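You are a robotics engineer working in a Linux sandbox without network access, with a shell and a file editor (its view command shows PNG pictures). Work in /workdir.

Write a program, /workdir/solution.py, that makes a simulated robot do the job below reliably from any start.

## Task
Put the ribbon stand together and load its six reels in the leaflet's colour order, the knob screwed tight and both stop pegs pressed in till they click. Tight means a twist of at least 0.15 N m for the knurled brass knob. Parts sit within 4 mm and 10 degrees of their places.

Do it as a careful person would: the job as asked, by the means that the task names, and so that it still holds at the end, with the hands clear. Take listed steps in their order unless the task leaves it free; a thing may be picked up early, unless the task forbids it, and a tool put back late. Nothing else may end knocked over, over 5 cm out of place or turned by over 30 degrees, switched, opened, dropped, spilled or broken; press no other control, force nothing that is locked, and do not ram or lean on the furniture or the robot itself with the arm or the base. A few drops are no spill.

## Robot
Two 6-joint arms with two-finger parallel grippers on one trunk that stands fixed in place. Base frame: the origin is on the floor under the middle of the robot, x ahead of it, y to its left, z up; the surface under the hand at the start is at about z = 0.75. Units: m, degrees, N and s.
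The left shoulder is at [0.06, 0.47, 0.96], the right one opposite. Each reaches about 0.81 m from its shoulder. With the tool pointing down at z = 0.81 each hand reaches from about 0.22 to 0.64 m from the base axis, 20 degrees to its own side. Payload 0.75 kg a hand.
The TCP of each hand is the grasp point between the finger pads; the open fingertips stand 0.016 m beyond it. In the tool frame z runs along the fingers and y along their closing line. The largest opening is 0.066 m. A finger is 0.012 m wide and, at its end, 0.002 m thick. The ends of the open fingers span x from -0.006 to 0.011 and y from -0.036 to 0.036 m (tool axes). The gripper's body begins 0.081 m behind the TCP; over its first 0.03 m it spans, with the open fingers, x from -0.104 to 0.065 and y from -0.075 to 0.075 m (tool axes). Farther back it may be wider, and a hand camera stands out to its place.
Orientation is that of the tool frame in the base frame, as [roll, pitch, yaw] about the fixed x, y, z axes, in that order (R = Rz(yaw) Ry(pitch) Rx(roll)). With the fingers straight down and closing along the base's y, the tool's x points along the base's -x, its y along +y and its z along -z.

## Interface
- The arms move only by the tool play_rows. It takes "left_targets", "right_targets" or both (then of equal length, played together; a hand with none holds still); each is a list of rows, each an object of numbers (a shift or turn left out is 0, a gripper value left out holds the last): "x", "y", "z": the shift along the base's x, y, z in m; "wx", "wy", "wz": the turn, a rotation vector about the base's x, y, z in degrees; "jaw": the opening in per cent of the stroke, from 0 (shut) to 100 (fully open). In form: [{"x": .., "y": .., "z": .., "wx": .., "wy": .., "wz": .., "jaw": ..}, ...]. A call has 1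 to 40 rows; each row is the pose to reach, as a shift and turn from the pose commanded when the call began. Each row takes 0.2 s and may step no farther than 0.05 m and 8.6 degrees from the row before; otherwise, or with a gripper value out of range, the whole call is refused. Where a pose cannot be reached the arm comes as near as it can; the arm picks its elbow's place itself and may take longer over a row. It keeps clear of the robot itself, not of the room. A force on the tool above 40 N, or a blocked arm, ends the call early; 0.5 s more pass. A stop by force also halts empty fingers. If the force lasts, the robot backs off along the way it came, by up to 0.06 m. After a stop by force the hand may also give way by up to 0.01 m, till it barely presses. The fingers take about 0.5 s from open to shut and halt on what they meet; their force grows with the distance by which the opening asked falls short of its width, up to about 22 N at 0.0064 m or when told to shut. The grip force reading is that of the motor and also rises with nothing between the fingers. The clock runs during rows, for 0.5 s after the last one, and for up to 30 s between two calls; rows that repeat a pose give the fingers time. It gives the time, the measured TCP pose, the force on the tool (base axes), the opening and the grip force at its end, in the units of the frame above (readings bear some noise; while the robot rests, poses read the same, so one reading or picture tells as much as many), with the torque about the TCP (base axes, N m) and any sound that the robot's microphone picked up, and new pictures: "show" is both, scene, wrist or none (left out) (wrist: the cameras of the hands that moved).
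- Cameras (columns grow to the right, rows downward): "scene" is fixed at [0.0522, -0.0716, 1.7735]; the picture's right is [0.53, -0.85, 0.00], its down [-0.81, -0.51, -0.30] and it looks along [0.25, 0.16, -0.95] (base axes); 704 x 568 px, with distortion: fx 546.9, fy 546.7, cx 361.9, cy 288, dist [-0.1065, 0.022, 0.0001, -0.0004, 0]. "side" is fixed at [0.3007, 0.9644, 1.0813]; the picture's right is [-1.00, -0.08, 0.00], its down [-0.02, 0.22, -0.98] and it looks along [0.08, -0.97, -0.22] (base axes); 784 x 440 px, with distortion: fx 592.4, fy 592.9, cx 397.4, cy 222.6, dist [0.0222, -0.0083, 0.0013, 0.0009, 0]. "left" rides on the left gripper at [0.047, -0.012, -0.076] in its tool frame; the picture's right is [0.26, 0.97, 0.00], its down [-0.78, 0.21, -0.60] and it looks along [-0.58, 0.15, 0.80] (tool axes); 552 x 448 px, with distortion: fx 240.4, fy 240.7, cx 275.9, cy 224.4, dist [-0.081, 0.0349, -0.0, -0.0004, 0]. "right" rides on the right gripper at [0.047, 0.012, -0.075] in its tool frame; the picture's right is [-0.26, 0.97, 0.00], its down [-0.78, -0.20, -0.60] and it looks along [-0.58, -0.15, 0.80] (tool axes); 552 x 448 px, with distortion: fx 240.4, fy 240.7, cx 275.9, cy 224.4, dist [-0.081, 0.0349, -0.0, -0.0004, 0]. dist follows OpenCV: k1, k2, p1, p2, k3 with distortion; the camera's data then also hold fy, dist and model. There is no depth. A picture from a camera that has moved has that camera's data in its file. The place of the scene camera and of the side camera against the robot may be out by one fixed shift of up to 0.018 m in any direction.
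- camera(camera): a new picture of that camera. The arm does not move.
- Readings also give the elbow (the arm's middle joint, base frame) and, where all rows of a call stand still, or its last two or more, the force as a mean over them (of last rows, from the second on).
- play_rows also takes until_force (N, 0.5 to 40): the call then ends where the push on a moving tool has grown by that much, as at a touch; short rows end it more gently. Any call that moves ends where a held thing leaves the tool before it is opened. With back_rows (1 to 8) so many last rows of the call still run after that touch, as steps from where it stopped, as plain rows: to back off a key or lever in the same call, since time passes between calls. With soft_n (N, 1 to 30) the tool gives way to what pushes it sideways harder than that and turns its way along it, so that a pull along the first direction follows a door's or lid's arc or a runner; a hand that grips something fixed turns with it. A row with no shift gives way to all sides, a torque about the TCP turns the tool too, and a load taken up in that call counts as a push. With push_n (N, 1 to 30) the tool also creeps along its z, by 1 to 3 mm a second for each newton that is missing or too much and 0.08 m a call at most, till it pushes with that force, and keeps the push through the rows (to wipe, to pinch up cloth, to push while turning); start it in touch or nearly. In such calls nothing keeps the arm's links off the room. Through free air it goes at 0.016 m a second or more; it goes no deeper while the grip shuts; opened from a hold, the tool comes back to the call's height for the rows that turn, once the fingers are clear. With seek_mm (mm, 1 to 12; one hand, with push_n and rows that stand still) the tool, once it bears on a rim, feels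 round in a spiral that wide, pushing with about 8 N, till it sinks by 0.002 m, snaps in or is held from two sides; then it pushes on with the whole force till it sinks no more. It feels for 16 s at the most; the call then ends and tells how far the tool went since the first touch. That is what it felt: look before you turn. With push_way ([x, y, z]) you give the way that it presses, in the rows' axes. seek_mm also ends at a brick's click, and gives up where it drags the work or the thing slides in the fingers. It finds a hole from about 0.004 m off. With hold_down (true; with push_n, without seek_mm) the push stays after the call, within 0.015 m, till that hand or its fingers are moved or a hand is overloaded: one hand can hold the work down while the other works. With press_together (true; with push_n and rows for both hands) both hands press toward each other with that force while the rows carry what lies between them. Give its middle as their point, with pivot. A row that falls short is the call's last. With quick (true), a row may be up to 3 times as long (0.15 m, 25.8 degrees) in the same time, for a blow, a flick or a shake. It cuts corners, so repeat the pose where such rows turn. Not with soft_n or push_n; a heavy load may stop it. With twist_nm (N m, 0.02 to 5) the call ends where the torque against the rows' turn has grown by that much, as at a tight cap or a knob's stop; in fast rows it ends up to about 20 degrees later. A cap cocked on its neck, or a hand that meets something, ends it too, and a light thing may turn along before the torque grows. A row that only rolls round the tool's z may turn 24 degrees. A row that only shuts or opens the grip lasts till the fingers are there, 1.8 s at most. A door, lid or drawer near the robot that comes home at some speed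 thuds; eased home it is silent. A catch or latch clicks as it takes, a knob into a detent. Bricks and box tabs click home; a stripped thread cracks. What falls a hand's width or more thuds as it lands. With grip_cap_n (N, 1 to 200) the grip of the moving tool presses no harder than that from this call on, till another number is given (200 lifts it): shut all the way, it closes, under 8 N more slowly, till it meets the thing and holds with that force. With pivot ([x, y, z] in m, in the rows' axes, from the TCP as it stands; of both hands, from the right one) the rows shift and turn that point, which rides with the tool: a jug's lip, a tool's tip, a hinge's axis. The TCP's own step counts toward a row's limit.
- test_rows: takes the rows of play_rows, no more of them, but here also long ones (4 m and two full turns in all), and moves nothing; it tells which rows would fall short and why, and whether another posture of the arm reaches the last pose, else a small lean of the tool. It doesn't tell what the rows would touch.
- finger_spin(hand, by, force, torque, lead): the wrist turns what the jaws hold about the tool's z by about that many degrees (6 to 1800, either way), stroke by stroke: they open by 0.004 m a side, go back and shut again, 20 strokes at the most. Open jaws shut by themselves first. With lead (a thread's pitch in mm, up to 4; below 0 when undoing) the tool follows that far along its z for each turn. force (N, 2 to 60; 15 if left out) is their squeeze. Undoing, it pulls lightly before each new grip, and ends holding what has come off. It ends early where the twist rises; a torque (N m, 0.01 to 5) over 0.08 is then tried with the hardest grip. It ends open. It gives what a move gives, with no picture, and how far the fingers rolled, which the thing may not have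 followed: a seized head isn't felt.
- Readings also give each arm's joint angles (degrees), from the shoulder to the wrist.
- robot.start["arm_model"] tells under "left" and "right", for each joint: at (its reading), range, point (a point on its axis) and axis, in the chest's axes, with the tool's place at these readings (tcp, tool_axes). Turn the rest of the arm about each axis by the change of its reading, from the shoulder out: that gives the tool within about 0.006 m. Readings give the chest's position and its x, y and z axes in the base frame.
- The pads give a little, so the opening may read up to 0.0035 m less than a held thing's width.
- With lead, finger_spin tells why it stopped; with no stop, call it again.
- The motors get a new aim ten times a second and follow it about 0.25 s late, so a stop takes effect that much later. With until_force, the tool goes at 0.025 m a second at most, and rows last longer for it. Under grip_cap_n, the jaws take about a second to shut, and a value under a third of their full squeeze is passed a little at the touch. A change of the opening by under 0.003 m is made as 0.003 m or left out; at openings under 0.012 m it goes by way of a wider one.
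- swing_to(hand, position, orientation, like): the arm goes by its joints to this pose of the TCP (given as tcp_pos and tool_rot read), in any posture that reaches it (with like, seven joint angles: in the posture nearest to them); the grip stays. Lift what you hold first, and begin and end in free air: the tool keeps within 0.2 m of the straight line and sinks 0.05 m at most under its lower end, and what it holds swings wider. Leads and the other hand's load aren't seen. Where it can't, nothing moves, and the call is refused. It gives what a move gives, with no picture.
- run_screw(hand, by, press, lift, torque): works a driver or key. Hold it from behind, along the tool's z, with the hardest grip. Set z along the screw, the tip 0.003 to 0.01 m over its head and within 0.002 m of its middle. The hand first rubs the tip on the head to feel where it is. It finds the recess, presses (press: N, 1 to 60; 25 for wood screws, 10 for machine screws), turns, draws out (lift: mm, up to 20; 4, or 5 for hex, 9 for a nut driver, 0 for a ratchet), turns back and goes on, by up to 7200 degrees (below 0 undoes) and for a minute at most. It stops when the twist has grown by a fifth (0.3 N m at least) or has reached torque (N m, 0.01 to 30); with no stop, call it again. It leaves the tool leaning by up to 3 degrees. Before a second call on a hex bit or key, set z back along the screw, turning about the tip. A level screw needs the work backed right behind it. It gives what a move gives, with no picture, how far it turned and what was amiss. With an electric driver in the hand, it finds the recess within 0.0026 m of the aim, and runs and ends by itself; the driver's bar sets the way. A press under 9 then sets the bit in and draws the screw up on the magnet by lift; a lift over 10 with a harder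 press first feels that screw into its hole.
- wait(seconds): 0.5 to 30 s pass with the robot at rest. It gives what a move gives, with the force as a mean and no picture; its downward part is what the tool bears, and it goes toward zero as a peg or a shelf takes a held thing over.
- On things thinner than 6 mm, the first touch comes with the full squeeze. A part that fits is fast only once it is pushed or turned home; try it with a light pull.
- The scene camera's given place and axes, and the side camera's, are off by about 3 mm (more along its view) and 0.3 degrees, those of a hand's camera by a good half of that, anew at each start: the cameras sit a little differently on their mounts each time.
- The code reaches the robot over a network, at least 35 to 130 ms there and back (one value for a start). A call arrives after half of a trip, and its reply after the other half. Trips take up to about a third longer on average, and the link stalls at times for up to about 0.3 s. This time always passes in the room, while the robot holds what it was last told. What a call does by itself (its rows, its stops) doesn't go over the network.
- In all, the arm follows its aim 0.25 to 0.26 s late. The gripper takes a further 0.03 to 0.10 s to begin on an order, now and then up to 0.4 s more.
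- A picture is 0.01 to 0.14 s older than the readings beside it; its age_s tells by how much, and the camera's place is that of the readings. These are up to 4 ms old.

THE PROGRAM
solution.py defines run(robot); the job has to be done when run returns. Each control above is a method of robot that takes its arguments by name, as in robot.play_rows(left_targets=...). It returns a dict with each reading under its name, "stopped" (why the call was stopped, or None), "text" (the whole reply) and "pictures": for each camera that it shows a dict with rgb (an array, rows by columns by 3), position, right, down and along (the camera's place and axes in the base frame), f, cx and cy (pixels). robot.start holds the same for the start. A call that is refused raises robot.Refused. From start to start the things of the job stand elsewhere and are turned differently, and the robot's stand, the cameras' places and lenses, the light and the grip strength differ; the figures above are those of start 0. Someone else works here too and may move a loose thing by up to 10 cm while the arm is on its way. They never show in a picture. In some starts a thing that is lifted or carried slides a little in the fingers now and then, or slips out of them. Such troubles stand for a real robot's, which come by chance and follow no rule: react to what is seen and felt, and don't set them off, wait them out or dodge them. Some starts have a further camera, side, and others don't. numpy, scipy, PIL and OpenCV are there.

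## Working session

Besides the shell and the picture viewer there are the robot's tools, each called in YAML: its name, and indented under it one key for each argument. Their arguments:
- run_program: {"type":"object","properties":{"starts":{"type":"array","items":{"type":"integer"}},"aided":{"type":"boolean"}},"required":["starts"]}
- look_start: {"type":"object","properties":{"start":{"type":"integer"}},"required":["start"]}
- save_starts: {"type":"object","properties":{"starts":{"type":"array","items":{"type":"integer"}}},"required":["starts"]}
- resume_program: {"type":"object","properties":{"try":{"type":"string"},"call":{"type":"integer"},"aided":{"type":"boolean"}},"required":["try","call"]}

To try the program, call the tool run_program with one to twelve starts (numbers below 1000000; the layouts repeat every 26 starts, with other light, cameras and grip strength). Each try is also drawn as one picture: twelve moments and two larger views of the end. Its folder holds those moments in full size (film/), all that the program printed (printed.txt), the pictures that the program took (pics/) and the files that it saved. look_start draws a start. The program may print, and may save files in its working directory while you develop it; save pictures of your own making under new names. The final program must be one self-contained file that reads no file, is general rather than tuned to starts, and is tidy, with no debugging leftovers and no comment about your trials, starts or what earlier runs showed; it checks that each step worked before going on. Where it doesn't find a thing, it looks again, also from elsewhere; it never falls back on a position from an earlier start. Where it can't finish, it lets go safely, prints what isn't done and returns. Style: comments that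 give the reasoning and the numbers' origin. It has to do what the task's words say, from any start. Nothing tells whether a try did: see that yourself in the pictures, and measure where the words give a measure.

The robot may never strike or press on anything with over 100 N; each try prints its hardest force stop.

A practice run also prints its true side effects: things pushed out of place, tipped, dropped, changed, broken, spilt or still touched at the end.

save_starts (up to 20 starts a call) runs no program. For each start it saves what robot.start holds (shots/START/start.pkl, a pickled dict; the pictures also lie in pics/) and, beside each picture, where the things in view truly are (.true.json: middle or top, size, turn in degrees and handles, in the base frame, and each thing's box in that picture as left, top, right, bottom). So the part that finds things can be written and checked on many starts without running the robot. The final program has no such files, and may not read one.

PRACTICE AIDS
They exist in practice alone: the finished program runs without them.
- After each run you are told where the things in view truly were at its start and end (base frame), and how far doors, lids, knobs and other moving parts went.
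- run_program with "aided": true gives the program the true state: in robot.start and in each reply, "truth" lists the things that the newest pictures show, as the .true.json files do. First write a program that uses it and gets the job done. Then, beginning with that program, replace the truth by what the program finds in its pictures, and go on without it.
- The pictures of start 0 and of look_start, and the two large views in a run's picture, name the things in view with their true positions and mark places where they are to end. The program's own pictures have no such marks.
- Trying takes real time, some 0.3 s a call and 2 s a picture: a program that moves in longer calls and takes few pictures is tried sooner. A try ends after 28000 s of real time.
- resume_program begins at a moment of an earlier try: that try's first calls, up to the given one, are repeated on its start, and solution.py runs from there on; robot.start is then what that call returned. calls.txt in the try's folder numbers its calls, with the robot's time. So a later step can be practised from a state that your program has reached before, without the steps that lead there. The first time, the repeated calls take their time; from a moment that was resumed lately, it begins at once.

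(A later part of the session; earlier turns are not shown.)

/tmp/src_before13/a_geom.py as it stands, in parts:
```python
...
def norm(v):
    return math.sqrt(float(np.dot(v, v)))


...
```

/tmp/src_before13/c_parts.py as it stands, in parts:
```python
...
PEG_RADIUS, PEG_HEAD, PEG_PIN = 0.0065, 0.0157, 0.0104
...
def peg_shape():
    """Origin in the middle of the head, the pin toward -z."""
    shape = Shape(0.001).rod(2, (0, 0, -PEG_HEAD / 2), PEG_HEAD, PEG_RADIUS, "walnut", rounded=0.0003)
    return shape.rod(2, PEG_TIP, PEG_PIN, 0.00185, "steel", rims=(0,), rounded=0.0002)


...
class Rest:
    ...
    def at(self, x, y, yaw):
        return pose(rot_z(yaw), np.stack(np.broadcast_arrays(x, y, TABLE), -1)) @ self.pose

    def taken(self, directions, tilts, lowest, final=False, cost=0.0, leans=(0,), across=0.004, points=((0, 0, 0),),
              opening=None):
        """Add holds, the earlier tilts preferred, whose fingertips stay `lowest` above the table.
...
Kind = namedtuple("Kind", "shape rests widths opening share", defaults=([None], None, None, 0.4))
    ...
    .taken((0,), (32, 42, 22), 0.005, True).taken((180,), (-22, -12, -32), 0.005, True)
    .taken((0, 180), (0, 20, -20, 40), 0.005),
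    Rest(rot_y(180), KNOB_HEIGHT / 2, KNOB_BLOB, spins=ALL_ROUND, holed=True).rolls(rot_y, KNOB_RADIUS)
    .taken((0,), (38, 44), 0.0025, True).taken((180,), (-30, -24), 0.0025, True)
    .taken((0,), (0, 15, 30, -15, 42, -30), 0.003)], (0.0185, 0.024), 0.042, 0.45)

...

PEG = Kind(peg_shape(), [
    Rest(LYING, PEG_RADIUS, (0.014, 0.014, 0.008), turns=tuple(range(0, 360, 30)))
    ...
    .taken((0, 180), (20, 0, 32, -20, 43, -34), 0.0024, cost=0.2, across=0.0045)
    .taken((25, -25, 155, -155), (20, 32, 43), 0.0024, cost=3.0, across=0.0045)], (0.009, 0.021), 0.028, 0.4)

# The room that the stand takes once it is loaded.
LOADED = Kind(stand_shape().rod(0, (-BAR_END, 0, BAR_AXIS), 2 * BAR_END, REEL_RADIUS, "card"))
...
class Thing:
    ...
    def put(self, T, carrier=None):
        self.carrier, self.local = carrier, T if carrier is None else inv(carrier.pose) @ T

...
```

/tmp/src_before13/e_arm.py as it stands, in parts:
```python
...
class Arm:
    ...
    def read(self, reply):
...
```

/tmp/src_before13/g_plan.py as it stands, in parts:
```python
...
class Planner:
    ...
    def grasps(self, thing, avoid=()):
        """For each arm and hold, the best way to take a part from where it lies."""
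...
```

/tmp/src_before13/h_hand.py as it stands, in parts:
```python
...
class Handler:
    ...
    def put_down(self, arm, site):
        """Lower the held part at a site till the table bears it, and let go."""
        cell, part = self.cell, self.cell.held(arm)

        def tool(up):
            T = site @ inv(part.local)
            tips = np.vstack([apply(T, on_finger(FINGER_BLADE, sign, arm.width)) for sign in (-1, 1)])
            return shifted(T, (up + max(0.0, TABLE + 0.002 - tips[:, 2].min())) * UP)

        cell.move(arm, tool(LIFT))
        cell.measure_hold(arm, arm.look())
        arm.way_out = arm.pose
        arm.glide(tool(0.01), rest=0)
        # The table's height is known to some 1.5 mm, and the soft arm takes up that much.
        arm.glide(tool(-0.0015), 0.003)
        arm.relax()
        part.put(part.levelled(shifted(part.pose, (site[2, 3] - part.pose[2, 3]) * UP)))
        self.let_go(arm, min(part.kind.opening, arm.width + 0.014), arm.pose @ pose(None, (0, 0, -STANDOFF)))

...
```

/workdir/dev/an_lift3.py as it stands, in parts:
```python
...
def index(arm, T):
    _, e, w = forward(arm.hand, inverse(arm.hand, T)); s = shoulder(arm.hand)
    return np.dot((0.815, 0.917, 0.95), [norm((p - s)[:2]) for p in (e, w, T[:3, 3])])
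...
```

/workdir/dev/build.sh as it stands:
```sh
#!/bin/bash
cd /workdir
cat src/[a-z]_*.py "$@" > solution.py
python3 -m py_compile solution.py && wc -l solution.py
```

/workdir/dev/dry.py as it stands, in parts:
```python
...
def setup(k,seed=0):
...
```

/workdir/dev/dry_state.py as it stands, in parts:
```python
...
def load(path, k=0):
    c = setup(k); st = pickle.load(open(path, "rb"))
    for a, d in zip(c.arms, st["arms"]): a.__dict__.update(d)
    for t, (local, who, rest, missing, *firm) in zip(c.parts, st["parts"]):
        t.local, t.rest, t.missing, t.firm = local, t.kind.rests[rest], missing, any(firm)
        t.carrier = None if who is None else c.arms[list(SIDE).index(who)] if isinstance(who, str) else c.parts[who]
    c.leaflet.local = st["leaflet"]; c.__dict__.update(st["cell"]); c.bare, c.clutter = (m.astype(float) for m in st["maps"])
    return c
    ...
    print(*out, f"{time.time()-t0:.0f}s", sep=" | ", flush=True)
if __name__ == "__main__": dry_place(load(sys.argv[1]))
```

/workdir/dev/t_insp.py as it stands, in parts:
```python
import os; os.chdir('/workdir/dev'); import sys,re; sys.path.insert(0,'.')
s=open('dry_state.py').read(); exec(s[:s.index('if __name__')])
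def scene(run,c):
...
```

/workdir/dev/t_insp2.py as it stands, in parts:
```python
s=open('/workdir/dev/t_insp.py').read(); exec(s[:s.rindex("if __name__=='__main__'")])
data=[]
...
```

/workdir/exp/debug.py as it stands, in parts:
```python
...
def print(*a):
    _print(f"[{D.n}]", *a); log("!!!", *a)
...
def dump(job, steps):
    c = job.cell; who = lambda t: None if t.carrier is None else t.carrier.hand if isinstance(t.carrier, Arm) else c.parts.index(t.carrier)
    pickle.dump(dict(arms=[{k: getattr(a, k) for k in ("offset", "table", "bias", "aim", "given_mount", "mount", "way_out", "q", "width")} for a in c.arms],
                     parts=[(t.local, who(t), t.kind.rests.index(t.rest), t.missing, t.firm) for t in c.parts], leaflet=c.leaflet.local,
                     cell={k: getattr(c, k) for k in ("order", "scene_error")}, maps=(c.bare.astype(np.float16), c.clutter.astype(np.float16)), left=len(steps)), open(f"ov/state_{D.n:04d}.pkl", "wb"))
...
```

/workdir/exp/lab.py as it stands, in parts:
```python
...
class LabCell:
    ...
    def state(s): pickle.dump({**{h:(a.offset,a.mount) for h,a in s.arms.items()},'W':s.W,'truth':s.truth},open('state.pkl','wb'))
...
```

```bash
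cd /workdir; cat > /tmp/e3.py <<'EOF'
import sys; sys.path.insert(0,'/workdir/dev'); from sub import sub
sub('src/c_parts.py','''PEG = Kind(peg_shape(), [''','''# A peg that lies along something is taken end to end, or a little askew, and laid elsewhere.
PEG = Kind(peg_shape(), [''')
sub('src/c_parts.py','''0.0024, cost=3.0, across=0.0045)], (0.009, 0.021), 0.028, 0.4)''','''0.0024, cost=3.0, across=0.0045)
    .taken((90, -90), (0, -20, 20, -34, 34), 0.0024, cost=2.5, across=0.0045, points=[-PEG_PIN / 2 * UP], opening=0.038)],
    (0.009, 0.027), 0.028, 0.4)''')
sub('src/h_hand.py','min(part.kind.opening, arm.width + 0.014)','arm.width + 0.014')
EOF
python3 /tmp/e3.py; dev/build.sh exp/debug.py; cat > /tmp/t2.py <<'EOF'
import os; os.chdir('/workdir/dev'); import sys; sys.path.insert(0,'.')
s=open('dry_state.py').read(); exec(s[:s.index('if __name__')])
c=setup(23); p=Planner(c); c.clutter[:]=1
for t in c.parts: t.missing=True
for part,rests in ((c.pegs[0],(0,)),(c.knob,(0,1,2)),(c.reels['red'],(0,))):
  part.missing=False
  for r in rests:
    part.rest=part.kind.rests[r]; print(part.name,r)
    for x in (0.185,0.195,0.207,0.22):
      for y in (-0.2,0.0,0.3):
        row=[]
        for yaw in range(0,360,30) if len(part.rest.spins)==1 else (0,):
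            part.put(part.rest.at(x,y,yaw)); g=p.grasps(part); row.append(f"{g[0].cost:4.1f}" if g else "  - ")
        print(x,f"{y:4}",*row, end=' | ' if len(row)==1 else '\n')
      if len(row)==1: print()
  part.missing=True
EOF
python3 /tmp/t2.py; ls runs/053_start231/ov/state* | tail -9 | head -3
```

```text
2814 solution.py
stop peg 0
0.185 -0.2  2.5   -    -   4.5   -    -   2.4   -    -   4.5   -    - 
0.185  0.0  2.8   -    -   4.8   -    -   2.6   -    -   4.7   -    - 
0.185  0.3   -    -    -    -    -    -    -    -    -    -    -    - 
0.195 -0.2  0.9  2.1  4.2  3.1  5.0  2.0  0.5  2.1  5.9  3.1  4.1  2.2
0.195  0.0  0.9  3.8  4.2  3.1  5.0  1.9  0.6  3.8   -   3.1  5.0  2.2
0.195  0.3  2.4  2.5  5.3  4.6   -   5.3  2.4  2.5  5.3  4.6  4.7  5.3
0.207 -0.2  0.4  1.0  3.0  2.7  3.1  0.5  0.2  1.0  3.2  2.7  3.0  0.7
0.207  0.0  0.4  1.4  3.0  2.8  3.4  0.4  0.2  1.4  3.2  2.7  3.4  0.7
0.207  0.3  0.8  0.9  3.7  3.0  3.4  2.0  0.6  0.8  3.7  3.0  3.0  2.0
0.22 -0.2  0.4  0.7  1.8  2.7  1.7  0.2  0.2  0.6  1.8  2.7  2.0  0.4
0.22  0.0  0.4  0.7  1.7  2.7  1.2  0.1  0.2  0.3  1.4  2.7  1.5  0.3
0.22  0.3  0.4  0.6  2.4  2.7  3.0  0.7  0.2  0.4  2.1  2.7  2.8  0.7
knob 0
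0.185 -0.2   -  | 0.185  0.0   -  | 0.185  0.3   -  | 
0.195 -0.2  0.7 | 0.195  0.0  0.8 | 0.195  0.3  2.9 | 
0.207 -0.2  0.3 | 0.207  0.0  0.3 | 0.207  0.3  0.8 | 
0.22 -0.2  0.3 | 0.22  0.0  0.3 | 0.22  0.3  0.4 | 
knob 1
0.185 -0.2   -    -    -    -    -    -    -    -    -    -    -    - 
0.185  0.0   -    -    -    -    -    -    -    -    -    -    -    - 
0.185  0.3   -    -    -    -    -    -    -    -    -    -    -    - 
0.195 -0.2  0.9   -    -    -    -    -   0.9   -    -    -    -    - 
0.195  0.0  0.9   -    -    -    -    -   0.9   -    -    -    -    - 
0.195  0.3   -    -    -    -    -    -    -    -    -    -    -    - 
0.207 -0.2  0.3  1.5   -    -    -   0.9  0.3  1.5   -    -    -   0.9
0.207  0.0  0.3  2.2   -    -    -   0.8  0.3  2.2   -    -    -   0.8
0.207  0.3  0.9  1.2   -    -    -    -   0.9  1.2   -    -    -    - 
0.22 -0.2  0.3  0.3   -    -   1.6  0.3  0.3  0.3   -    -   1.6  0.3
0.22  0.0  0.3  0.6  1.5   -   1.4  0.3  0.3  0.6  1.5   -   1.4  0.3
0.22  0.3  0.3  0.8  2.0   -    -   0.6  0.3  0.8  2.0   -    -   0.6
knob 2
0.185 -0.2   -  | 0.185  0.0   -  | 0.185  0.3   -  | 
0.195 -0.2  0.7 | 0.195  0.0  0.8 | 0.195  0.3  2.9 | 
0.207 -0.2  0.3 | 0.207  0.0  0.3 | 0.207  0.3  0.8 | 
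0.22 -0.2  0.3 | 0.22  0.0  0.3 | 0.22  0.3  0.4 | 
red reel 0
0.185 -0.2   -  | 0.185  0.0   -  | 0.185  0.3   -  | 
0.195 -0.2  0.6 | 0.195  0.0  0.6 | 0.195  0.3   -  | 
0.207 -0.2  0.2 | 0.207  0.0  0.3 | 0.207  0.3  1.0 | 
0.22 -0.2  0.2 | 0.22  0.0  0.2 | 0.22  0.3  0.2 | 
runs/053_start231/ov/state_0601.pkl
runs/053_start231/ov/state_0645.pkl
runs/053_start231/ov/state_0695.pkl
```

```bash
cd /workdir; cat > /tmp/e4.py <<'EOF'
import sys; sys.path.insert(0,'/workdir/dev'); from sub import sub
sub('src/c_parts.py','''    .taken((0, 180), (0, 20, -20, 40), 0.005),
''','''    .taken((0, 180), (0, 20, -20, 40), 0.005).taken((90, -90), (0, -20, 20), 0.005, cost=1.0),
''')
sub('src/c_parts.py','(0.0185, 0.024), 0.042, 0.45)','(0.0145, 0.024), 0.042, 0.45)')
EOF
python3 /tmp/e4.py; dev/build.sh exp/debug.py; cat > dev/prep.py <<'EOF'
import pickle,sys
run,call=sys.argv[1],int(sys.argv[2]); st=pickle.load(open(f'/workdir/runs/{run}/ov/state_{call:04d}.pkl','rb')); st['call']=call
for a in sys.argv[3:]: k,v=a.split('='); st[k]=int(v)
pickle.dump(st,open('/workdir/v/state.pkl','wb')); print('left',st['left'])
EOF
python3 dev/prep.py 053_start231 695; sed -n 695,698p runs/053_start231/calls.txt | cut -c1-100
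```

```text
2814 solution.py
left 2
695 1020.9 s play_rows
696 1025.7 s play_rows
697 1026.6 s play_rows
698 1026.7 s camera
```

resume_program:
  try: "053_start231"
  call: 695
  aided: true

```text
start 231: the program ran to its end; ended at 1433 s after 343 calls; force stops 0; side effects: none; picture: runs/054_start231/film.png
truly, at the start (base frame, m): ribbon stand base middle [0.425, 0.09, 0.82], turned -91.0 degrees; cross bar middle [0.216, 0.118, 0.758], turned -101.0 degrees; purple ribbon reel middle [0.301, 0.185, 0.762], turned -126.0 degrees; blue ribbon reel middle [0.336, 0.401, 0.762], turned 145.0 degrees; green ribbon reel middle [0.488, -0.069, 0.762], turned -148.0 degrees; yellow ribbon reel middle [0.313, 0.294, 0.762], turned 117.0 degrees; pink ribbon reel middle [0.265, -0.122, 0.762], turned 19.0 degrees; red ribbon reel middle [0.447, -0.177, 0.762], turned -9.0 degrees; knurled brass knob middle [0.406, -0.067, 0.758], turned 24.0 degrees; stop peg middle [0.284, -0.056, 0.756], turned 158.0 degrees; stop peg middle [0.207, -0.198, 0.756], turned -86.0 degrees; peg block middle [0.3, 0.025, 0.758], turned -90.0 degrees; ribbon stand leaflet middle [0.65, 0.112, 0.883], turned -89.0 degrees; spacer strip middle [0.32, -0.35, 0.754], turned -88.0 degrees; spacer strip middle [0.32, -0.403, 0.754], turned -91.0 degrees; purple album page middle [0.495, -0.34, 0.77], turned -89.0 degrees
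truly, at the end (base frame, m): ribbon stand base middle [0.43, 0.089, 0.82], turned -95.0 degrees; cross bar middle [0.43, 0.089, 0.873], turned 85.0 degrees; purple ribbon reel middle [0.437, 0.168, 0.872], turned -5.0 degrees; blue ribbon reel middle [0.435, 0.144, 0.872], turned 175.0 degrees; green ribbon reel middle [0.432, 0.117, 0.872], turned 175.0 degrees; yellow ribbon reel middle [0.427, 0.061, 0.872], turned 175.0 degrees; pink ribbon reel middle [0.425, 0.035, 0.872], turned 175.0 degrees; red ribbon reel middle [0.422, 0.008, 0.872], turned -5.0 degrees; knurled brass knob middle [0.43, 0.089, 0.889], turned -114.0 degrees; stop peg middle [0.439, 0.193, 0.881], turned 80.0 degrees; stop peg middle [0.42, -0.014, 0.881], turned -87.0 degrees; teal t-shirt middle [0.363, 0.552, 0.772], its own corners (two of the hem, then the upper outer ends) [[0.311, 0.545, 0.755], [0.33, 0.553, 0.752], [0.4, 0.495, 0.751], [0.278, 0.63, 0.751]], the middle of its top edge [0.41, 0.596, 0.752], 23% lying open; album back board middle [0.32, -0.65, 0.788], turned -90.0 degrees; spacer strip middle [0.32, -0.509, 0.754], turned -92.0 degrees; spacer strip middle [0.32, -0.456, 0.754], turned -89.0 degrees; blue album page middle [0.495, -0.65, 0.77], turned -89.0 degrees
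[882] second stop peg: the stop peg does not go on
[995] slide red reel 7.8 [-79.9 -54.8 -28.1  24.9  49.3  73.2]
[1009] slide pink reel 5.2 [-79.8 -54.8 -28.1  24.9  49.3  81.6]
[1023] slide yellow reel 3.0 [-79.7 -54.7 -28.   25.   54.3  81.6]
calls 1037 t 1432 cpu 19
```

```bash
cd /workdir; grep -v "settle\|travel\|survey\|>>" runs/054_start231/log.txt | head -60 | cut -c1-210
```

```text
 698    0.0 === STEP second stop peg cpu 1
 701 1027.8 PICK stop peg right tilt 34 cost 3.0 at [ 206.9 -203.9  756.4] final False
 703 1035.5     fit watch stop peg pic 703 share 0.89 n 30 off [-1.4 -1.6 -1.3] [  -0.1    0.2 -177.2]
 704 1037.3 PICK stop peg right tilt 20 cost 5.0 at [ 205.5 -205.5  755.1] final False
 707 1045.8     fit watch stop peg pic 707 share 0.87 n 30 off [ 0.5  2.2 -1. ] [   0.    -0.2 -175.6]
 708 1047.5 PICK stop peg right tilt 34 cost 3.4 at [ 206.  -203.3  754.1] final False
 710 1050.5     fit watch stop peg pic 710 share 0.86 n 29 off [-1.3 -1.3  0.2] [-0.4 -0.1  5.2]
 716 1056.0     fit watch stop peg pic 716 share 0.73 n 32 off [2.6 0.1 2.5] [-0.7 -0.2  1.9]
 720 1060.5   jaw (0.0, 4) 0.0264
 722 1062.7     fit measure_hold stop peg pic 722 share 0.62 n 34 off [1.4 0.3 1.5] [-0. -0. -0.]
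 722 1062.7   held stop peg 0.0264 [ 0.2  0.1 -3. ] [-0.   0.3  0. ]
 722 1062.7 PUT stop peg [415.  -75.  756.5] 0
 725 1069.4     fit measure_hold stop peg pic 725 share 0.65 n 32 off [-0.1 -1.3 -1. ] [-0.  0.  0.]
 729 1075.7   jaw (0.0404,) 0.0402
 733 1084.6 PICK stop peg right tilt 20 cost 0.1 at [417.  -74.4 756.5] final True
 736 1090.9     fit watch stop peg pic 736 share 0.97 n 32 off [ 1.   4.5 -0.1] [  0.    0.1 -12.4]
 744 1098.4     fit watch stop peg pic 744 share 0.96 n 39 off [-0.4  0.1  1.3] [ 0.  -0.1  0.6]
 750 1104.8   jaw (0.0, 4) 0.0117
 752 1106.9     fit measure_hold stop peg pic 752 share 0.97 n 47 off [-0.3 -0.3  0.5] [ 0. -0. -0.]
 752 1106.9   held stop peg 0.0117 [ 0.7 -0.3 -1. ] [-0. -0.  0.]
 756 1117.4     fit measure_hold stop peg pic 756 share 0.88 n 28 off [-0.  -1.3  1.5] [ 0. -0.  0.]
 756 1117.4     fit watch stand pic 756 share 0.76 n 156 off [ 3.2 -1.7  0.1] [-0.3 -0.6  1.3]
 756 1117.4   sight stop peg [124.4  -7.  161.5] z[-0.3 -0.  57.3] x[57.3 -1.9  0.3] TRUE [-104.4    1.7  131. ] y174 t0 [119.8  -7.7 155. ] y7 t1
 760 1120.6     fit measure_hold stop peg pic 760 share 0.90 n 29 off [ 0.1  0.2 -0.3] [0. 0. 0.]
 760 1120.6     fit watch stand pic 760 share 0.72 n 146 off [ 1.8  3.3 -2.1] [-0.1 -0.8 -0.1]
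 760 1120.6   sight stop peg [107.3  -1.  157.4] z[-0.1 -0.3 57.3] x[57.3 -0.7  0. ] TRUE [-104.4    1.7  131. ] y174 t0 [ 99.3  -1.1 149. ] y9 t1
 766 1125.7   felt True [108.1  -0.3   3. ] F [-7.6 -6.1  6.1] 
 780 1137.6   felt True [103.4   0.4   0.1] F [-8.1 -4.   5.4] 
 781 1138.3   pressed 6 [103.4   0.7   0.1] F [1.8 1.2 8.7] tq 0.17 w 11.7 0
 787 1143.5   felt True [104.8   0.6   0.2] F [-7.6 -4.4  6.2] 
 788 1144.3   pressed 6 [104.8   0.7   0.2] F [2.3 0.6 9.6] tq 0.21 w 11.7 0
 793 1148.6   felt True [102.1   0.5   0.2] F [-6.7 -4.6  3.7] 
 794 1149.4   pressed 6 [102.1   0.5   0.1] F [2.7 1.4 7.4] tq 0.14 w 11.7 0
 802 1156.2   felt True [103.2   1.9  -0. ] F [-8.4 -6.5  5.4] 
 803 1157.0   pressed 6 [103.1   2.   -0.1] F [2.  1.8 8.2] tq 0.2 w 11.7 0
 811 1163.8   felt True [103.4  -1.   -0.1] F [-8.7 -6.2  5.2] 
 812 1164.6   pressed 6 [103.4  -0.9  -0.1] F [2.  0.8 7.9] tq 0.19 w 11.7 0
 820 1171.5   felt True [106.4   0.1   0.1] F [-7.5 -5.1  5. ] 
 821 1172.3   pressed 6 [106.4   0.1   0. ] F [2.4 1.9 7.9] tq 0.13 w 11.7 0
 833 1182.4   felt True [100.6   0.8   0.2] F [-6.7 -4.5  6.4] 
 834 1183.2   pressed 6 [100.5   0.9   0.1] F [2.4 2.  8.1] tq 0.17 w 11.7 0
 842 1190.3   felt True [104.4   2.1  -0.2] F [-7.4 -5.6  5.2] 
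 843 1191.1   pressed 6 [104.3   2.3  -0.2] F [0.6 2.1 8. ] tq -0.01 w 11.7 0
 857 1202.9   felt True [102.4  -1.    0. ] F [-7.3 -5.1  5.7] 
 858 1203.7   pressed 6 [102.4  -0.9  -0. ] F [1.6 0.7 8.9] tq -0.08 w 11.7 0
 868 1212.2   felt True [104.9  -1.1   0. ] F [-8.1 -5.7  6.3] 
 869 1213.0   pressed 6 [104.9  -1.    0.1] F [1.4 1.6 8.1] tq 0.13 w 11.7 0
 881 1223.2   felt True [102.2   1.5  -0.1] F [-7.9 -6.1  5.5] 
 882 1223.9   pressed 6 [102.3   1.6  -0.2] F [3.7 1.8 8.6] tq 0.17 w 11.7 0
 882 1223.9 !!! second stop peg: the stop peg does not go on
 884 1225.9 === STEP second stop peg cpu 12
 887 1234.0 PUT stop peg [ 540.  -175.   756.5] 0
 890 1242.4     fit measure_hold stop peg pic 890 share 0.96 n 37 off [-1.  -1.4  0.9] [-0.  0. -0.]
 894 1248.0   jaw (0.0257,) 0.0258
 897 1254.9 PICK stop peg right tilt 20 cost 0.0 at [ 541.3 -174.2  756.5] final True
 899 1259.9     fit watch stop peg pic 899 share 0.98 n 33 off [ 0.4  0.7 -0.2] [-0.2  0.2 -0.5]
 905 1265.5     fit watch stop peg pic 905 share 0.98 n 41 off [-0.5 -0.4  1.6] [-0.1  0.1  0.3]
 909 1270.0   jaw (0.0, 4) 0.0117
 911 1272.2     fit measure_hold stop peg pic 911 share 0.93 n 35 off [ 0.1 -0.3  2.6] [-0.  0.  0.]
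 911 1272.2   held stop peg 0.0117 [ 0.2 -0.2 -3.6] [-0.  -0.3  0. ]
```

```bash
cd /workdir/dev; python3 show.py 1.6 2 - 054_231:756,760; grep -v "settle\|travel\|survey\|>>" ../runs/054_start231/log.txt | sed -n 61,80p | cut -c1-210
```

```text
 915 1284.9     fit measure_hold stop peg pic 915 share 0.85 n 27 off [-0.   0.2  0.2] [ 0.  0. -0.]
 915 1284.9     fit watch stand pic 915 share 0.79 n 158 off [ 2.4  1.2 -0.2] [-0.7 -0.7  0.2]
 915 1284.9   sight stop peg [126.8  -3.1 160.7] z[-0.2 -0.  57.3] x[57.3 -0.8  0.2] TRUE [-104.4    1.7  131. ] y174 t0 [116.5  -2.9 154. ] y6 t1
 921 1289.9     fit measure_hold stop peg pic 921 share 0.84 n 28 off [ 0.2 -0.7  0.4] [-0.  0.  0.]
 921 1289.9     fit watch stand pic 921 share 0.68 n 138 off [ 1.3 -3.4 -1.9] [-0.6 -0.8 -0.3]
 921 1289.9   sight stop peg [100.5  -0.1 157.8] z[ 0.2  0.2 57.3] x[57.3 -0.6 -0.2] TRUE [-104.4    1.7  131. ] y174 t0 [ 94.3  -0.4 149. ] y6 t1
 928 1295.9   felt True [109.5   1.1   2.7] F [-8.  -6.8  5.8] 
 933 1300.3   felt True [103.2   0.5   1.3] F [-6.3 -3.4  4.9] 
 934 1301.1   pressed 6 [103.4   0.6   1.3] F [-0.9  1.4  8.5] tq -0.18 w 11.7 0
 943 1308.6   felt True [104.8   0.6   1. ] F [-7.5 -4.3  4.7] 
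 944 1309.4   pressed 6 [104.8   0.7   0.9] F [1.7 1.  8.5] tq 0.16 w 11.7 0
 953 1317.1   felt True [101.6   0.9   1.1] F [-8.5 -5.6  4.8] 
 954 1317.8   pressed 6 [101.5   1.    1. ] F [1.  2.9 7.6] tq -0.02 w 11.7 0
 959 1322.3   felt True [103.5   2.2   0.8] F [-8.7 -5.1  4.7] 
 960 1323.1   pressed 6 [103.5   2.2   0.7] F [0.9 2.4 7.6] tq -0.1 w 11.7 0
 973 1334.1   felt True [103.3  -1.7   0.7] F [-6.3 -5.3  4.7] 
 974 1334.8   pressed 6 [103.4  -1.6   0.7] F [1.  2.1 8.9] tq 0.19 w 11.7 0
 980 1340.0   felt True [106.5   0.7   0. ] F [-8.8 -9.4  7.9] 
 981 1340.7   pressed 6 [107.2   0.5  -1.2] F [1.8 2.4 6.2] tq 0.08 w 11.7 0
 982 1341.5   pressed 6 [107.3   0.6  -2.5] F [3.  3.4 5.6] tq 0.12 w 11.7 0
```

View /workdir/v/a.png

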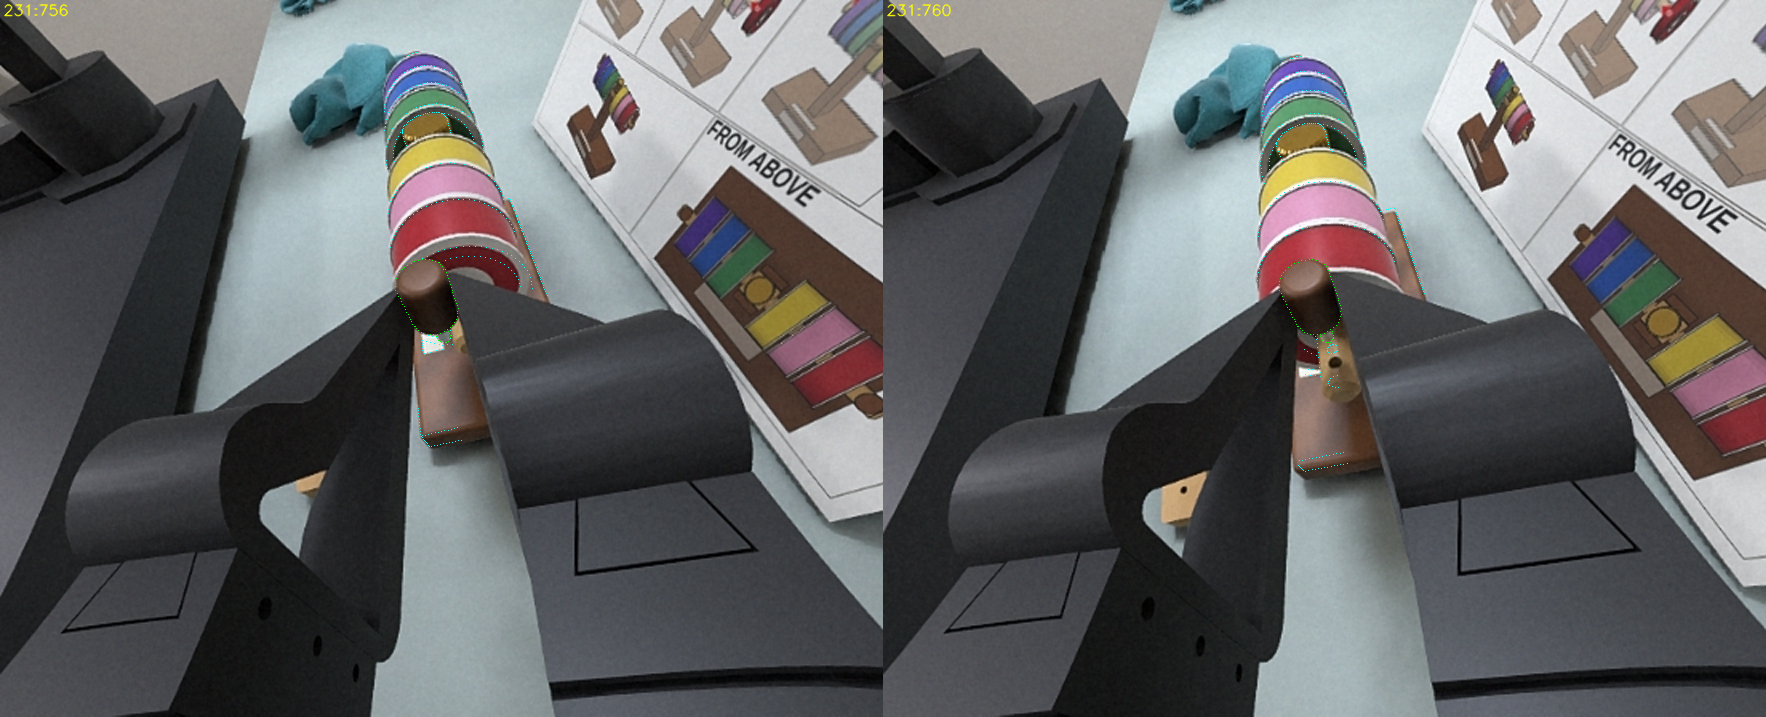

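```bash
cd /workdir; cat > dev/pegsight.py <<'EOF'
import re,glob,sys,numpy as np
np.set_printoptions(precision=1,suppress=True,linewidth=200)
A=[]
for f in sorted(sum([glob.glob(f'/workdir/runs/{r}_start*/log.txt') for r in sys.argv[1:]],[])):
    row=[];k=0
    for l in open(f):
        if 'PICK' in l: k=0
        if 'sight stop peg' in l and 'TRUE' in l:
            v=[np.array(x.split(),float) for x in re.findall(r'\[([^\]]*)\]',l)]
            est=v[0]; t=[x for x in v[3:] if x[2]>138]
            if not t: continue
            t=min(t,key=lambda x:np.linalg.norm(x-est)); e=(est-t-(0,0,5.2))*(np.sign(est[0]),1,1); A.append((k,*e)); k+=1
            if abs(e[0])>2.5: row.append(f"{l.split()[0]}:k{k} {e}")
    if row: print(f.split('/')[3],*row)
A=np.array(A)
for k in (0,1): print(k,(A[:,0]==k).sum(),A[A[:,0]==k,1:].mean(0),A[A[:,0]==k,1:].std(0))
EOF
python3 dev/pegsight.py 042 043 045 053 054; cd dev; python3 show.py 4 2 190,20,380,310 054_231:756,760
```

```text
045_start72 692:k2 [7.2 0.9 6. ]
053_start218 614:k1 [ 3.4 -0.4 -0.8]
054_start231 756:k1 [4.6 0.7 1.3] 760:k2 [8.  0.1 3.2] 915:k1 [10.3 -0.2  1.5] 921:k2 [6.2 0.3 3.6]
0 59 [0.7 0.  0.8] [1.6 1.2 0.9]
1 59 [0.7 0.  0.7] [1.7 0.7 1.2]
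```

View /workdir/v/a.png

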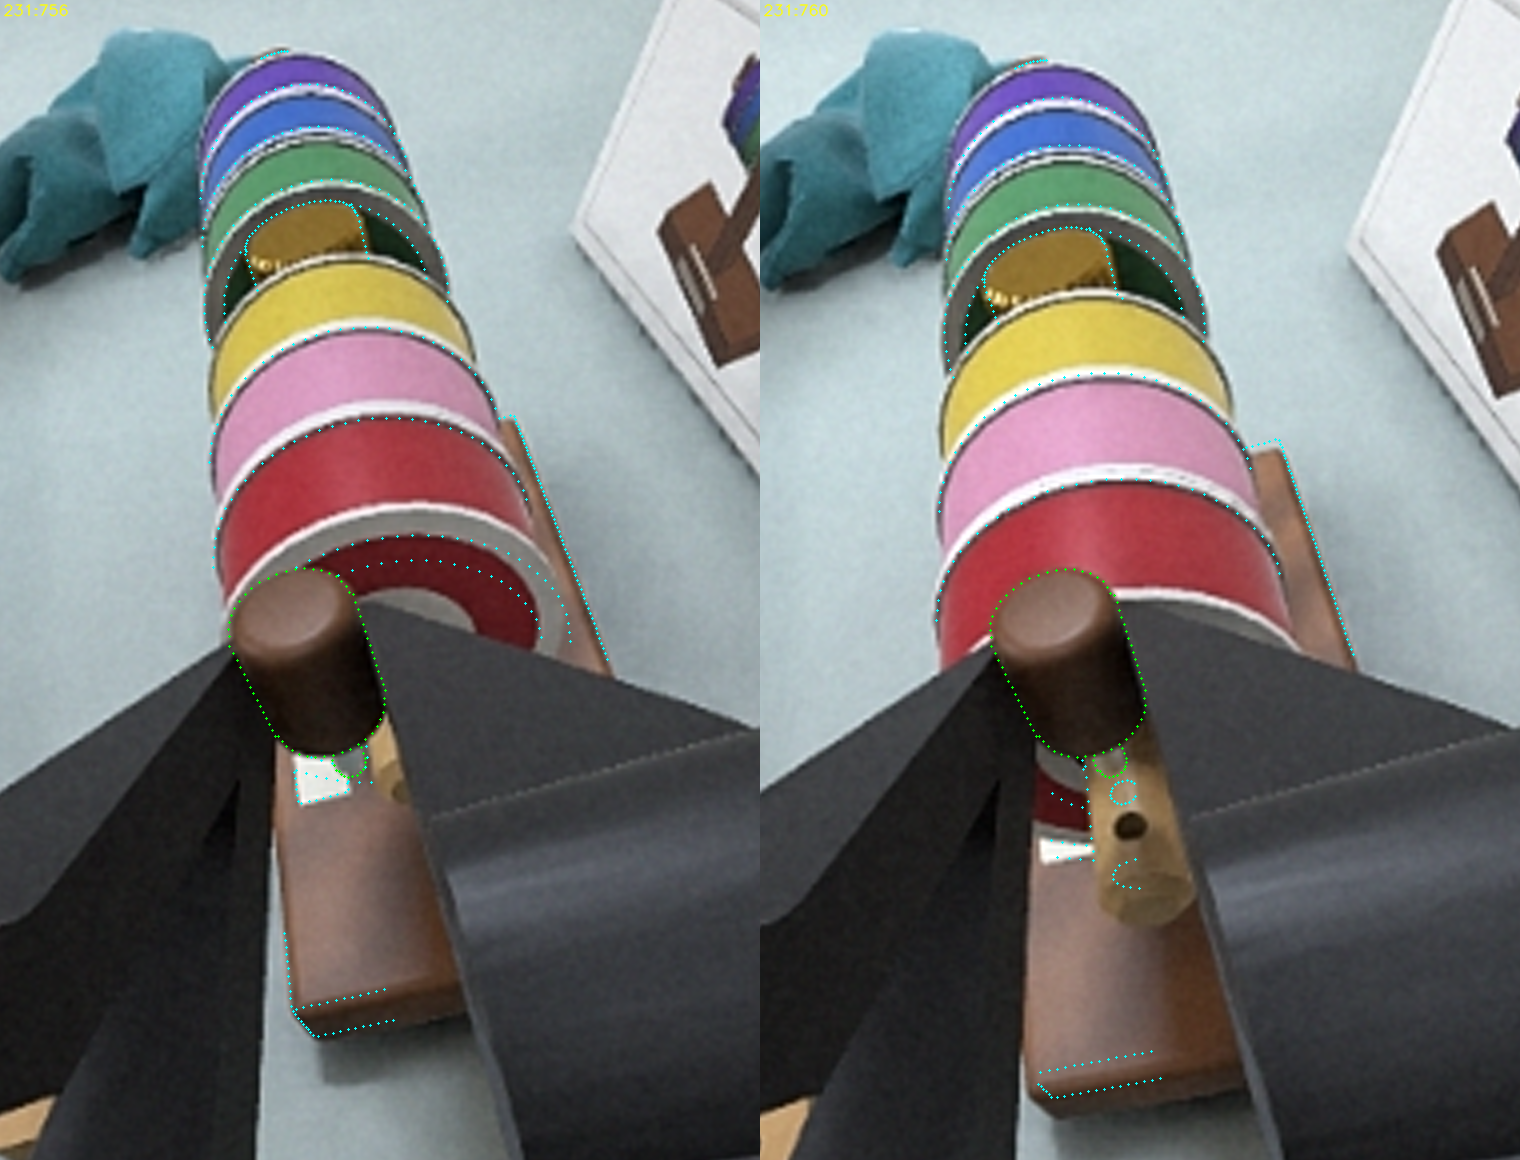

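```bash
cd /workdir; grep "on stand\|STEP" runs/053_start231/log.txt | tail -16 | cut -c1-150; cat dev/show.py | head -40; sed -n 236,373p src/b_fit.py
```

```text
 558  843.2 === STEP purple reel cpu 83
 596  894.2   on stand purple reel [-90.2   1.3 122.3] yaw -0.9 TRUE [-89.6   0.6 122. ] y89 t90
 598  896.3   on stand purple reel [-87.8   1.4 123.3] yaw -0.5 TRUE [-86.6   1.  122. ] y90 t90
 600  898.1   on stand purple reel [-81.3   1.3 122.9] yaw -0.5 TRUE [-80.5   0.6 122. ] y90 t90
 601  900.4 === STEP red reel cpu 85
 640  950.5   on stand red reel [ 89.5  -1.1 122.6] yaw 179.2 TRUE [ 87.7  -1.8 122. ] y89 t90
 642  952.6   on stand red reel [ 87.9  -1.  122.5] yaw 179.4 TRUE [ 86.6  -1.  122. ] y90 t90
 644  954.5   on stand red reel [ 82.   -0.9 122.6] yaw 179.4 TRUE [ 80.6  -1.6 122. ] y151 t90
 645  956.8 === STEP first stop peg cpu 87
 695 1020.9 === STEP second stop peg cpu 91
 698 1026.6 === STEP second stop peg cpu 93
 699 1026.6 === STEP second stop peg cpu 94
 700 1026.6 === STEP second stop peg cpu 96
 701 1026.6 === STEP second stop peg cpu 98
 702 1026.6 === STEP second stop peg cpu 99
 703 1026.6 === STEP second stop peg cpu 101
from lib import *
KINDS=[STAND]+[REEL]*6+[BAR,BLOCK,KNOB,PEG,PEG]
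def fits(run):
    f=open(f'/workdir/runs/{run}/ov/fits.pkl','rb'); out=[]
    while True:
        try: r=pickle.load(f)
        except Exception: break
        out.append(dict(zip('no who name idx raw place hidden guesses spread reach axes pose others own'.split(),r)))
    return out
def picture(run,r):
    rgb=cv2.imread(f'/workdir/runs/{run}/ov/{r["no"]:04d}.png')[:,:,::-1]; P=Picture({**r['raw'],'rgb':rgb}); P.place=r['place']
    P.hidden=np.unpackbits(r['hidden'])[:P.hidden.size].reshape(P.hidden.shape)>0; return P
def bodies(r,T=None):
    T=r['pose'] if T is None else T
    return [(KINDS[i].shape,T@inv(r['own'])@W if rides else W) for i,W,rides in r['others'] if i>=0 and rides<2]
def draw(run,no,zoom=2,box=None,F=None):
    rs=[r for r in (F or fits(run)) if r['no']==no]; P=picture(run,rs[0])
    im=cv2.resize(P.rgb.astype(np.uint8)[:,:,::-1],None,fx=zoom,fy=zoom,interpolation=cv2.INTER_CUBIC); allp=[]
    for k,r in enumerate(rs):
        P=picture(run,r); ic=inv(P.place)
        firm=[(KINDS[i].shape,inv(r['own'])@W) for i,W,rides in r['others'] if rides==2]
        S=Group([(KINDS[r['idx']].shape,np.eye(4))]+firm) if firm else KINDS[r['idx']].shape
        _,px,n,st,w=visible_edges(P,S,ic@r['pose'],[(s,ic@W) for s,W in bodies(r)]); allp.append(px)
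        for p in px: cv2.circle(im,tuple(map(int,np.rint((p+0.5)*zoom-0.5))),1 if zoom>2.5 else 0,[(0,255,0),(255,255,0),(255,0,255),(0,255,255)][k%4],-1)
    if box=='auto':
        p=np.vstack(allp); box=[*np.maximum(p.min(0)-15,0),*(p.max(0)+15)] if len(p) else None
    if box is not None: b=(np.array(box)*zoom).astype(int); im=im[b[1]:b[3],b[0]:b[2]]
    return im
if __name__=='__main__':
    # show.py zoom cols box run:no,no ...
    zoom=float(sys.argv[1]); box=None if sys.argv[3]=='-' else 'auto' if sys.argv[3]=='auto' else eval(sys.argv[3]); ims=[]; tags=[]
    for a in sys.argv[4:]:
        run,nos=a.split(':'); run=glob.glob('/workdir/runs/'+run.replace('_','_start'))[0].split('/')[-1]; F=fits(run)
        for no in nos.split(','): ims.append(draw(run,int(no),zoom,box,F)); tags.append(f'{run[9:]}:{no}')
    mont(ims,int(sys.argv[2]),'/workdir/v/a.png',1.0,tags)


class Group(Shape):
    """Shapes that are fixed to one another, each given with its pose."""

    def __init__(self, bodies):
        super().__init__()
        self.bodies = bodies
        self.solids = [solid for shape, _ in bodies for solid in shape.solids]
        self.size = max(shape.size + norm(T[:3, 3]) for shape, T in bodies)

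    def spans(self, eye, rays):
        spans = np.concatenate([np.array(shape.spans(apply(inv(T), eye), rays @ T[:3, :3]))[:, k > 0:]
                                for k, (shape, T) in enumerate(self.bodies)], axis=1)
        return spans[0], spans[1]

    def edges(self, eye):
        columns, first = [], 0
        for shape, T in self.bodies:
            points, along, out, step, solid = shape.edges(apply(inv(T), eye))
            points, keep = apply(T, points), np.ones(len(points), bool)
            for other, Y in self.bodies:
                if Y is not T:
                    keep[keep] = ~other.hides(apply(inv(Y), eye), apply(inv(Y), points[keep]))
            solid = np.where(solid < 0, -1, solid + first)
            columns.append([c[keep] for c in (points, along @ T[:3, :3].T, out @ T[:3, :3].T, step, solid)])
            first += len(shape.solids)
        return [np.concatenate(column) for column in zip(*columns)]


def visible_edges(picture, shape, X, screens=()):
    """Edge points of `shape` at pose X (camera axes), with their pixels and outward picture normals.

    `screens` are (shape, pose) pairs of other things that may stand in front or behind.
    """
    points, along, out, step, solid = shape.edges(inv(X)[:3, 3])
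    seen = apply(X, points)
    pixels = picture.project(seen)
    keep = (seen[:, 2] > 0.02) & picture.shows(pixels)
    for other, Y in screens:
        keep[keep] = ~other.hides(inv(Y)[:3, 3], apply(inv(Y), seen[keep]))
    points, along, out, step, solid, pixels = (a[keep] for a in (points, along, out, step, solid, pixels))
    past = apply(X, points + 0.001 * out)
    layers = [(shape, X), *screens]
    stuffs = [stuff for other, _ in layers for stuff in ["table"] + [s.stuff for s in other.solids]]
    behind = np.vstack([other.spans(inv(Y)[:3, 3], past @ Y[:3, :3])[0] for other, Y in layers]).argmin(0)
    for own, other in set(zip(solid[solid >= 0], behind[solid >= 0])):
        step[(solid == own) & (behind == other)] = colour_step(shape.solids[own].stuff, stuffs[other])
    tangent = picture.project(apply(X, points + 1e-4 * along)) - pixels
    stretch = np.linalg.norm(tangent, axis=1) + 1e-9
    normal = tangent[:, ::-1] * (1, -1) / stretch[:, None]
    normal *= np.sign(((picture.project(apply(X, points + 1e-4 * out)) - pixels) * normal).sum(1) + 1e-12)[:, None]
    # Points closer than 3 px share their error, so they count for less; so do edges of unknown colours.
    weight = np.minimum(1.0, stretch * 1e4 * shape.spacing / 3.0) * np.where(step.any(1), 1.0, 0.5)
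    return points, pixels, normal, step, weight


def edge_profiles(picture, pixels, normal, step, offsets):
    """How strongly the expected colour step shows at each offset along each normal."""
    spots = pixels[:, None] + offsets[None, :, None] * normal[:, None]
    side = normal[:, None, ::-1] * (1, -1)
    colours = sum(picture.sample(picture.soft, spots + k * side) for k in (-1, 0, 1)) / 3
    slope = np.gradient(colours, offsets, axis=1)
    response = np.where(step.any(1)[:, None], (slope * step[:, None]).sum(2), 0.6 * np.linalg.norm(slope, axis=2))
    return response * picture.shows(spots), colours.mean(2)


def twist(X, delta):
    """X moved by a turn (rad) and a shift (m) given in its own axes."""
    return X @ pose(cv2.Rodrigues(delta[:3])[0], delta[3:])


class Fit:
    """A fitted pose in the camera's axes, the share of the expected edges that were found, and their amount."""

    def __init__(self, X, share=0.0, amount=0.0):
        self.X, self.share, self.amount = X, share, amount


def fit_shape(picture, shape, X, spread, reaches=(8, 5, 3, 2, 2), screens=(), prior=None):
    """Refine pose X (camera axes) so that the shape's edges lie on the picture's.

    `spread` gives how far the pose may stray from `prior` (X if left out): three turns in
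    degrees and three shifts in m, in the shape's axes. `reaches` are the search widths in px.
    """
    prior = X if prior is None else prior
    stiffness = 1.0 / np.concatenate([np.radians(spread[:3]), spread[3:]]) ** 2
    result = Fit(X)
    for reach in reaches:
        points, pixels, normal, step, weight = visible_edges(picture, shape, X, screens)
        if len(points) < 8:
            return Fit(X)
        offsets = np.arange(-reach - 1, reach + 1.01, 0.5)
        response, light = edge_profiles(picture, pixels, normal, step, offsets)
        contrast = response / (light + 20.0)
        peak = np.zeros(response.shape, bool)
        peak[:, 1:-1] = (response[:, 1:-1] >= response[:, :-2]) & (response[:, 1:-1] > response[:, 2:])
        # A step of 1.5 % of the brightness per px stands clear of the grain.
        merit = np.where(peak & (contrast > 0.015), contrast / (np.abs(contrast) + 0.06), 0.0)
        best = (merit * np.exp(-0.5 * (offsets / (0.8 * reach)) ** 2)).argmax(1).clip(1, len(offsets) - 2)
        rows = np.arange(len(best))
        a, b, c = (response[rows, best + k] for k in (-1, 0, 1))
        found = offsets[best] + 0.25 * np.clip((a - c) / np.minimum(a - 2 * b + c, -1e-6), -1, 1)
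        trust = weight * merit[rows, best]
        goal = (pixels * normal).sum(1) + found
        probes = [twist(X, d) for d in np.eye(6) * 1e-5]
        J = np.column_stack([((picture.project(apply(P, points)) - pixels) * normal).sum(1) / 1e-5 for P in probes])
        for scale in (0.6 * reach, 0.4 * reach, 0.25 * reach):
            miss = goal - (picture.project(apply(X, points)) * normal).sum(1)
            w = trust / (1 + (miss / max(scale, 0.6)) ** 2) ** 2 / 0.5 ** 2
            away = inv(prior) @ X
            away = np.concatenate([cv2.Rodrigues(away[:3, :3])[0][:, 0], away[:3, :3].T @ away[:3, 3]])
            H = J.T @ (J * w[:, None]) + np.diag(stiffness)
            X = twist(X, np.linalg.solve(H, J.T @ (w * miss) - stiffness * away))
        amount = float(weight[(trust > 0) & (np.abs(miss) < 1.0)].sum())
        result = Fit(X, amount / weight.sum(), amount)
    return result


def slide_search(picture, shape, X, reach, screens=(), count=1):
    """Poses near X, turned about the camera, whose edges best meet the picture's within `reach` px."""
    points, pixels, normal, step, weight = visible_edges(picture, shape, X, screens)
    if len(points) < 8:
        return [X]
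    every = slice(None, None, max(1, len(points) // 150))
    seen, normal, step, weight = apply(X, points[every]), normal[every], step[every], weight[every]
    axes = frame(seen.mean(0), (1, 0, 0))
    grid = np.arange(-reach, reach + 0.1, 2.0)
    turns = np.stack(np.meshgrid(grid, grid), -1).reshape(-1, 2) / picture.f
    turns = Rotation.from_rotvec(turns @ axes[:, :2].T).as_matrix()
    spots = picture.project(seen @ turns.transpose(0, 2, 1))
    slope = sum(picture.sample(picture.slopes[k], spots) * normal[:, k, None] for k in (0, 1))
    contrast = np.where(step.any(1), np.maximum((slope * step).sum(2), 0), 0.6 * np.linalg.norm(slope, axis=2))
    score = ((contrast / (contrast + 0.03)) @ weight).reshape(len(grid), -1)
    tops = np.flatnonzero(score == ndimage.maximum_filter(score, 5))
    return [pose(turns[k]) @ X for k in tops[np.argsort(-score.ravel()[tops])][:count]]
```

```bash
cd /workdir; ls runs/054_start231/pics | head -50 | tr '\n' ' '; grep -n "" runs/054_start231/log.txt | sed -n 28,48p | cut -c1-200; sed -n 750,762p runs/054_start231/calls.txt
```

```text
1049_scene.json 1049_scene.png 1050_scene.json 1050_scene.png 1053_right.json 1053_right.png 1064_scene.json 1064_scene.png 1067_right.json 1067_right.png 1078_scene.json 1078_scene.png 1081_right.json 1081_right.png 1092_scene.json 1092_scene.png 1093_scene.json 1093_scene.png 748_left.json 748_left.png 749_right.json 749_right.png 752_scene.json 752_scene.png 754_right.json 754_right.png 758_right.json 758_right.png 761_right.json 761_right.png 767_right.json 767_right.png 773_right.json 773_right.png 776_right.json 776_right.png 785_scene.json 785_scene.png 788_right.json 788_right.png 796_right.json 796_right.png 804_right.json 804_right.png 808_right.json 808_right.png 812_right.json 812_right.png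 941_scene.json 941_scene.png 28: 743 1098.4   settle False 7 [-1.5  1.4  0. ] 0.3 q [ 55.7  39.8  84.4 -22.7  45.4  70.1]
29: 744 1098.4     fit watch stop peg pic 744 share 0.96 n 39 off [-0.4  0.1  1.3] [ 0.  -0.1  0.6]
30: 749 1103.2   settle True 5 [ 0.6 -0.5  0.2] 0.3 q [ 54.4  43.7  82.8 -23.4  42.7  70.1]
31: 750 1104.8   jaw (0.0, 4) 0.0117
32: 752 1106.9     fit measure_hold stop peg pic 752 share 0.97 n 47 off [-0.3 -0.3  0.5] [ 0. -0. -0.]
33: 752 1106.9   held stop peg 0.0117 [ 0.7 -0.3 -1. ] [-0. -0.  0.]
34: 755 1117.4   travel right 3 miss [-0.6 -0.1 -1.6] q [ 36.2  29.3 106.1 105.7  46.1  49.8]
35: 756 1117.4     fit measure_hold stop peg pic 756 share 0.88 n 28 off [-0.  -1.3  1.5] [ 0. -0.  0.]
36: 756 1117.4     fit watch stand pic 756 share 0.76 n 156 off [ 3.2 -1.7  0.1] [-0.3 -0.6  1.3]
37: 756 1117.4   sight stop peg [124.4  -7.  161.5] z[-0.3 -0.  57.3] x[57.3 -1.9  0.3] TRUE [-104.4    1.7  131. ] y174 t0 [119.8  -7.7 155. ] y7 t1
38: 759 1120.6   settle True 3 [ 0.1 -0.   0.4] 0.3 q [ 37.5  32.9 100.9 104.6  45.7  51.4]
39: 760 1120.6     fit measure_hold stop peg pic 760 share 0.90 n 29 off [ 0.1  0.2 -0.3] [0. 0. 0.]
40: 760 1120.6     fit watch stand pic 760 share 0.72 n 146 off [ 1.8  3.3 -2.1] [-0.1 -0.8 -0.1]
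41: 760 1120.6   sight stop peg [107.3  -1.  157.4] z[-0.1 -0.3 57.3] x[57.3 -0.7  0. ] TRUE [-104.4    1.7  131. ] y174 t0 [ 99.3  -1.1 149. ] y9 t1
42: 762 1122.7   settle True 2 [0.1 0.1 0.5] 0.2 q [ 37.5  33.  101.2 105.   45.7  51.2]
43: 766 1125.7   felt True [108.1  -0.3   3. ] F [-7.6 -6.1  6.1] 
44: 777 1135.2   settle True 10 [-0.  -0.3  0.1] 0.1 q [ 37.6  33.6 100.9 105.5  45.8  50.7]
45: 780 1137.6   felt True [103.4   0.4   0.1] F [-8.1 -4.   5.4] 
46: 781 1138.3   pressed 6 [103.4   0.7   0.1] F [1.8 1.2 8.7] tq 0.17 w 11.7 0
47: 784 1141.2   settle True 2 [-0.1  0.  -0.2] 0.1 q [ 37.4  33.6 101.1 105.4  46.   50.6]
48: 787 1143.5   felt True [104.8   0.6   0.2] F [-7.6 -4.4  6.2] 
750 1104.8 s play_rows
751 1106.9 s play_rows
752 1107.0 s camera
753 1111.9 s play_rows
754 1116.6 s play_rows
755 1117.4 s play_rows
756 1117.4 s camera
757 1119.0 s play_rows
758 1119.8 s swing_to
759 1120.6 s swing_to
760 1120.6 s camera
761 1121.8 s swing_to
762 1122.7 s swing_to
```

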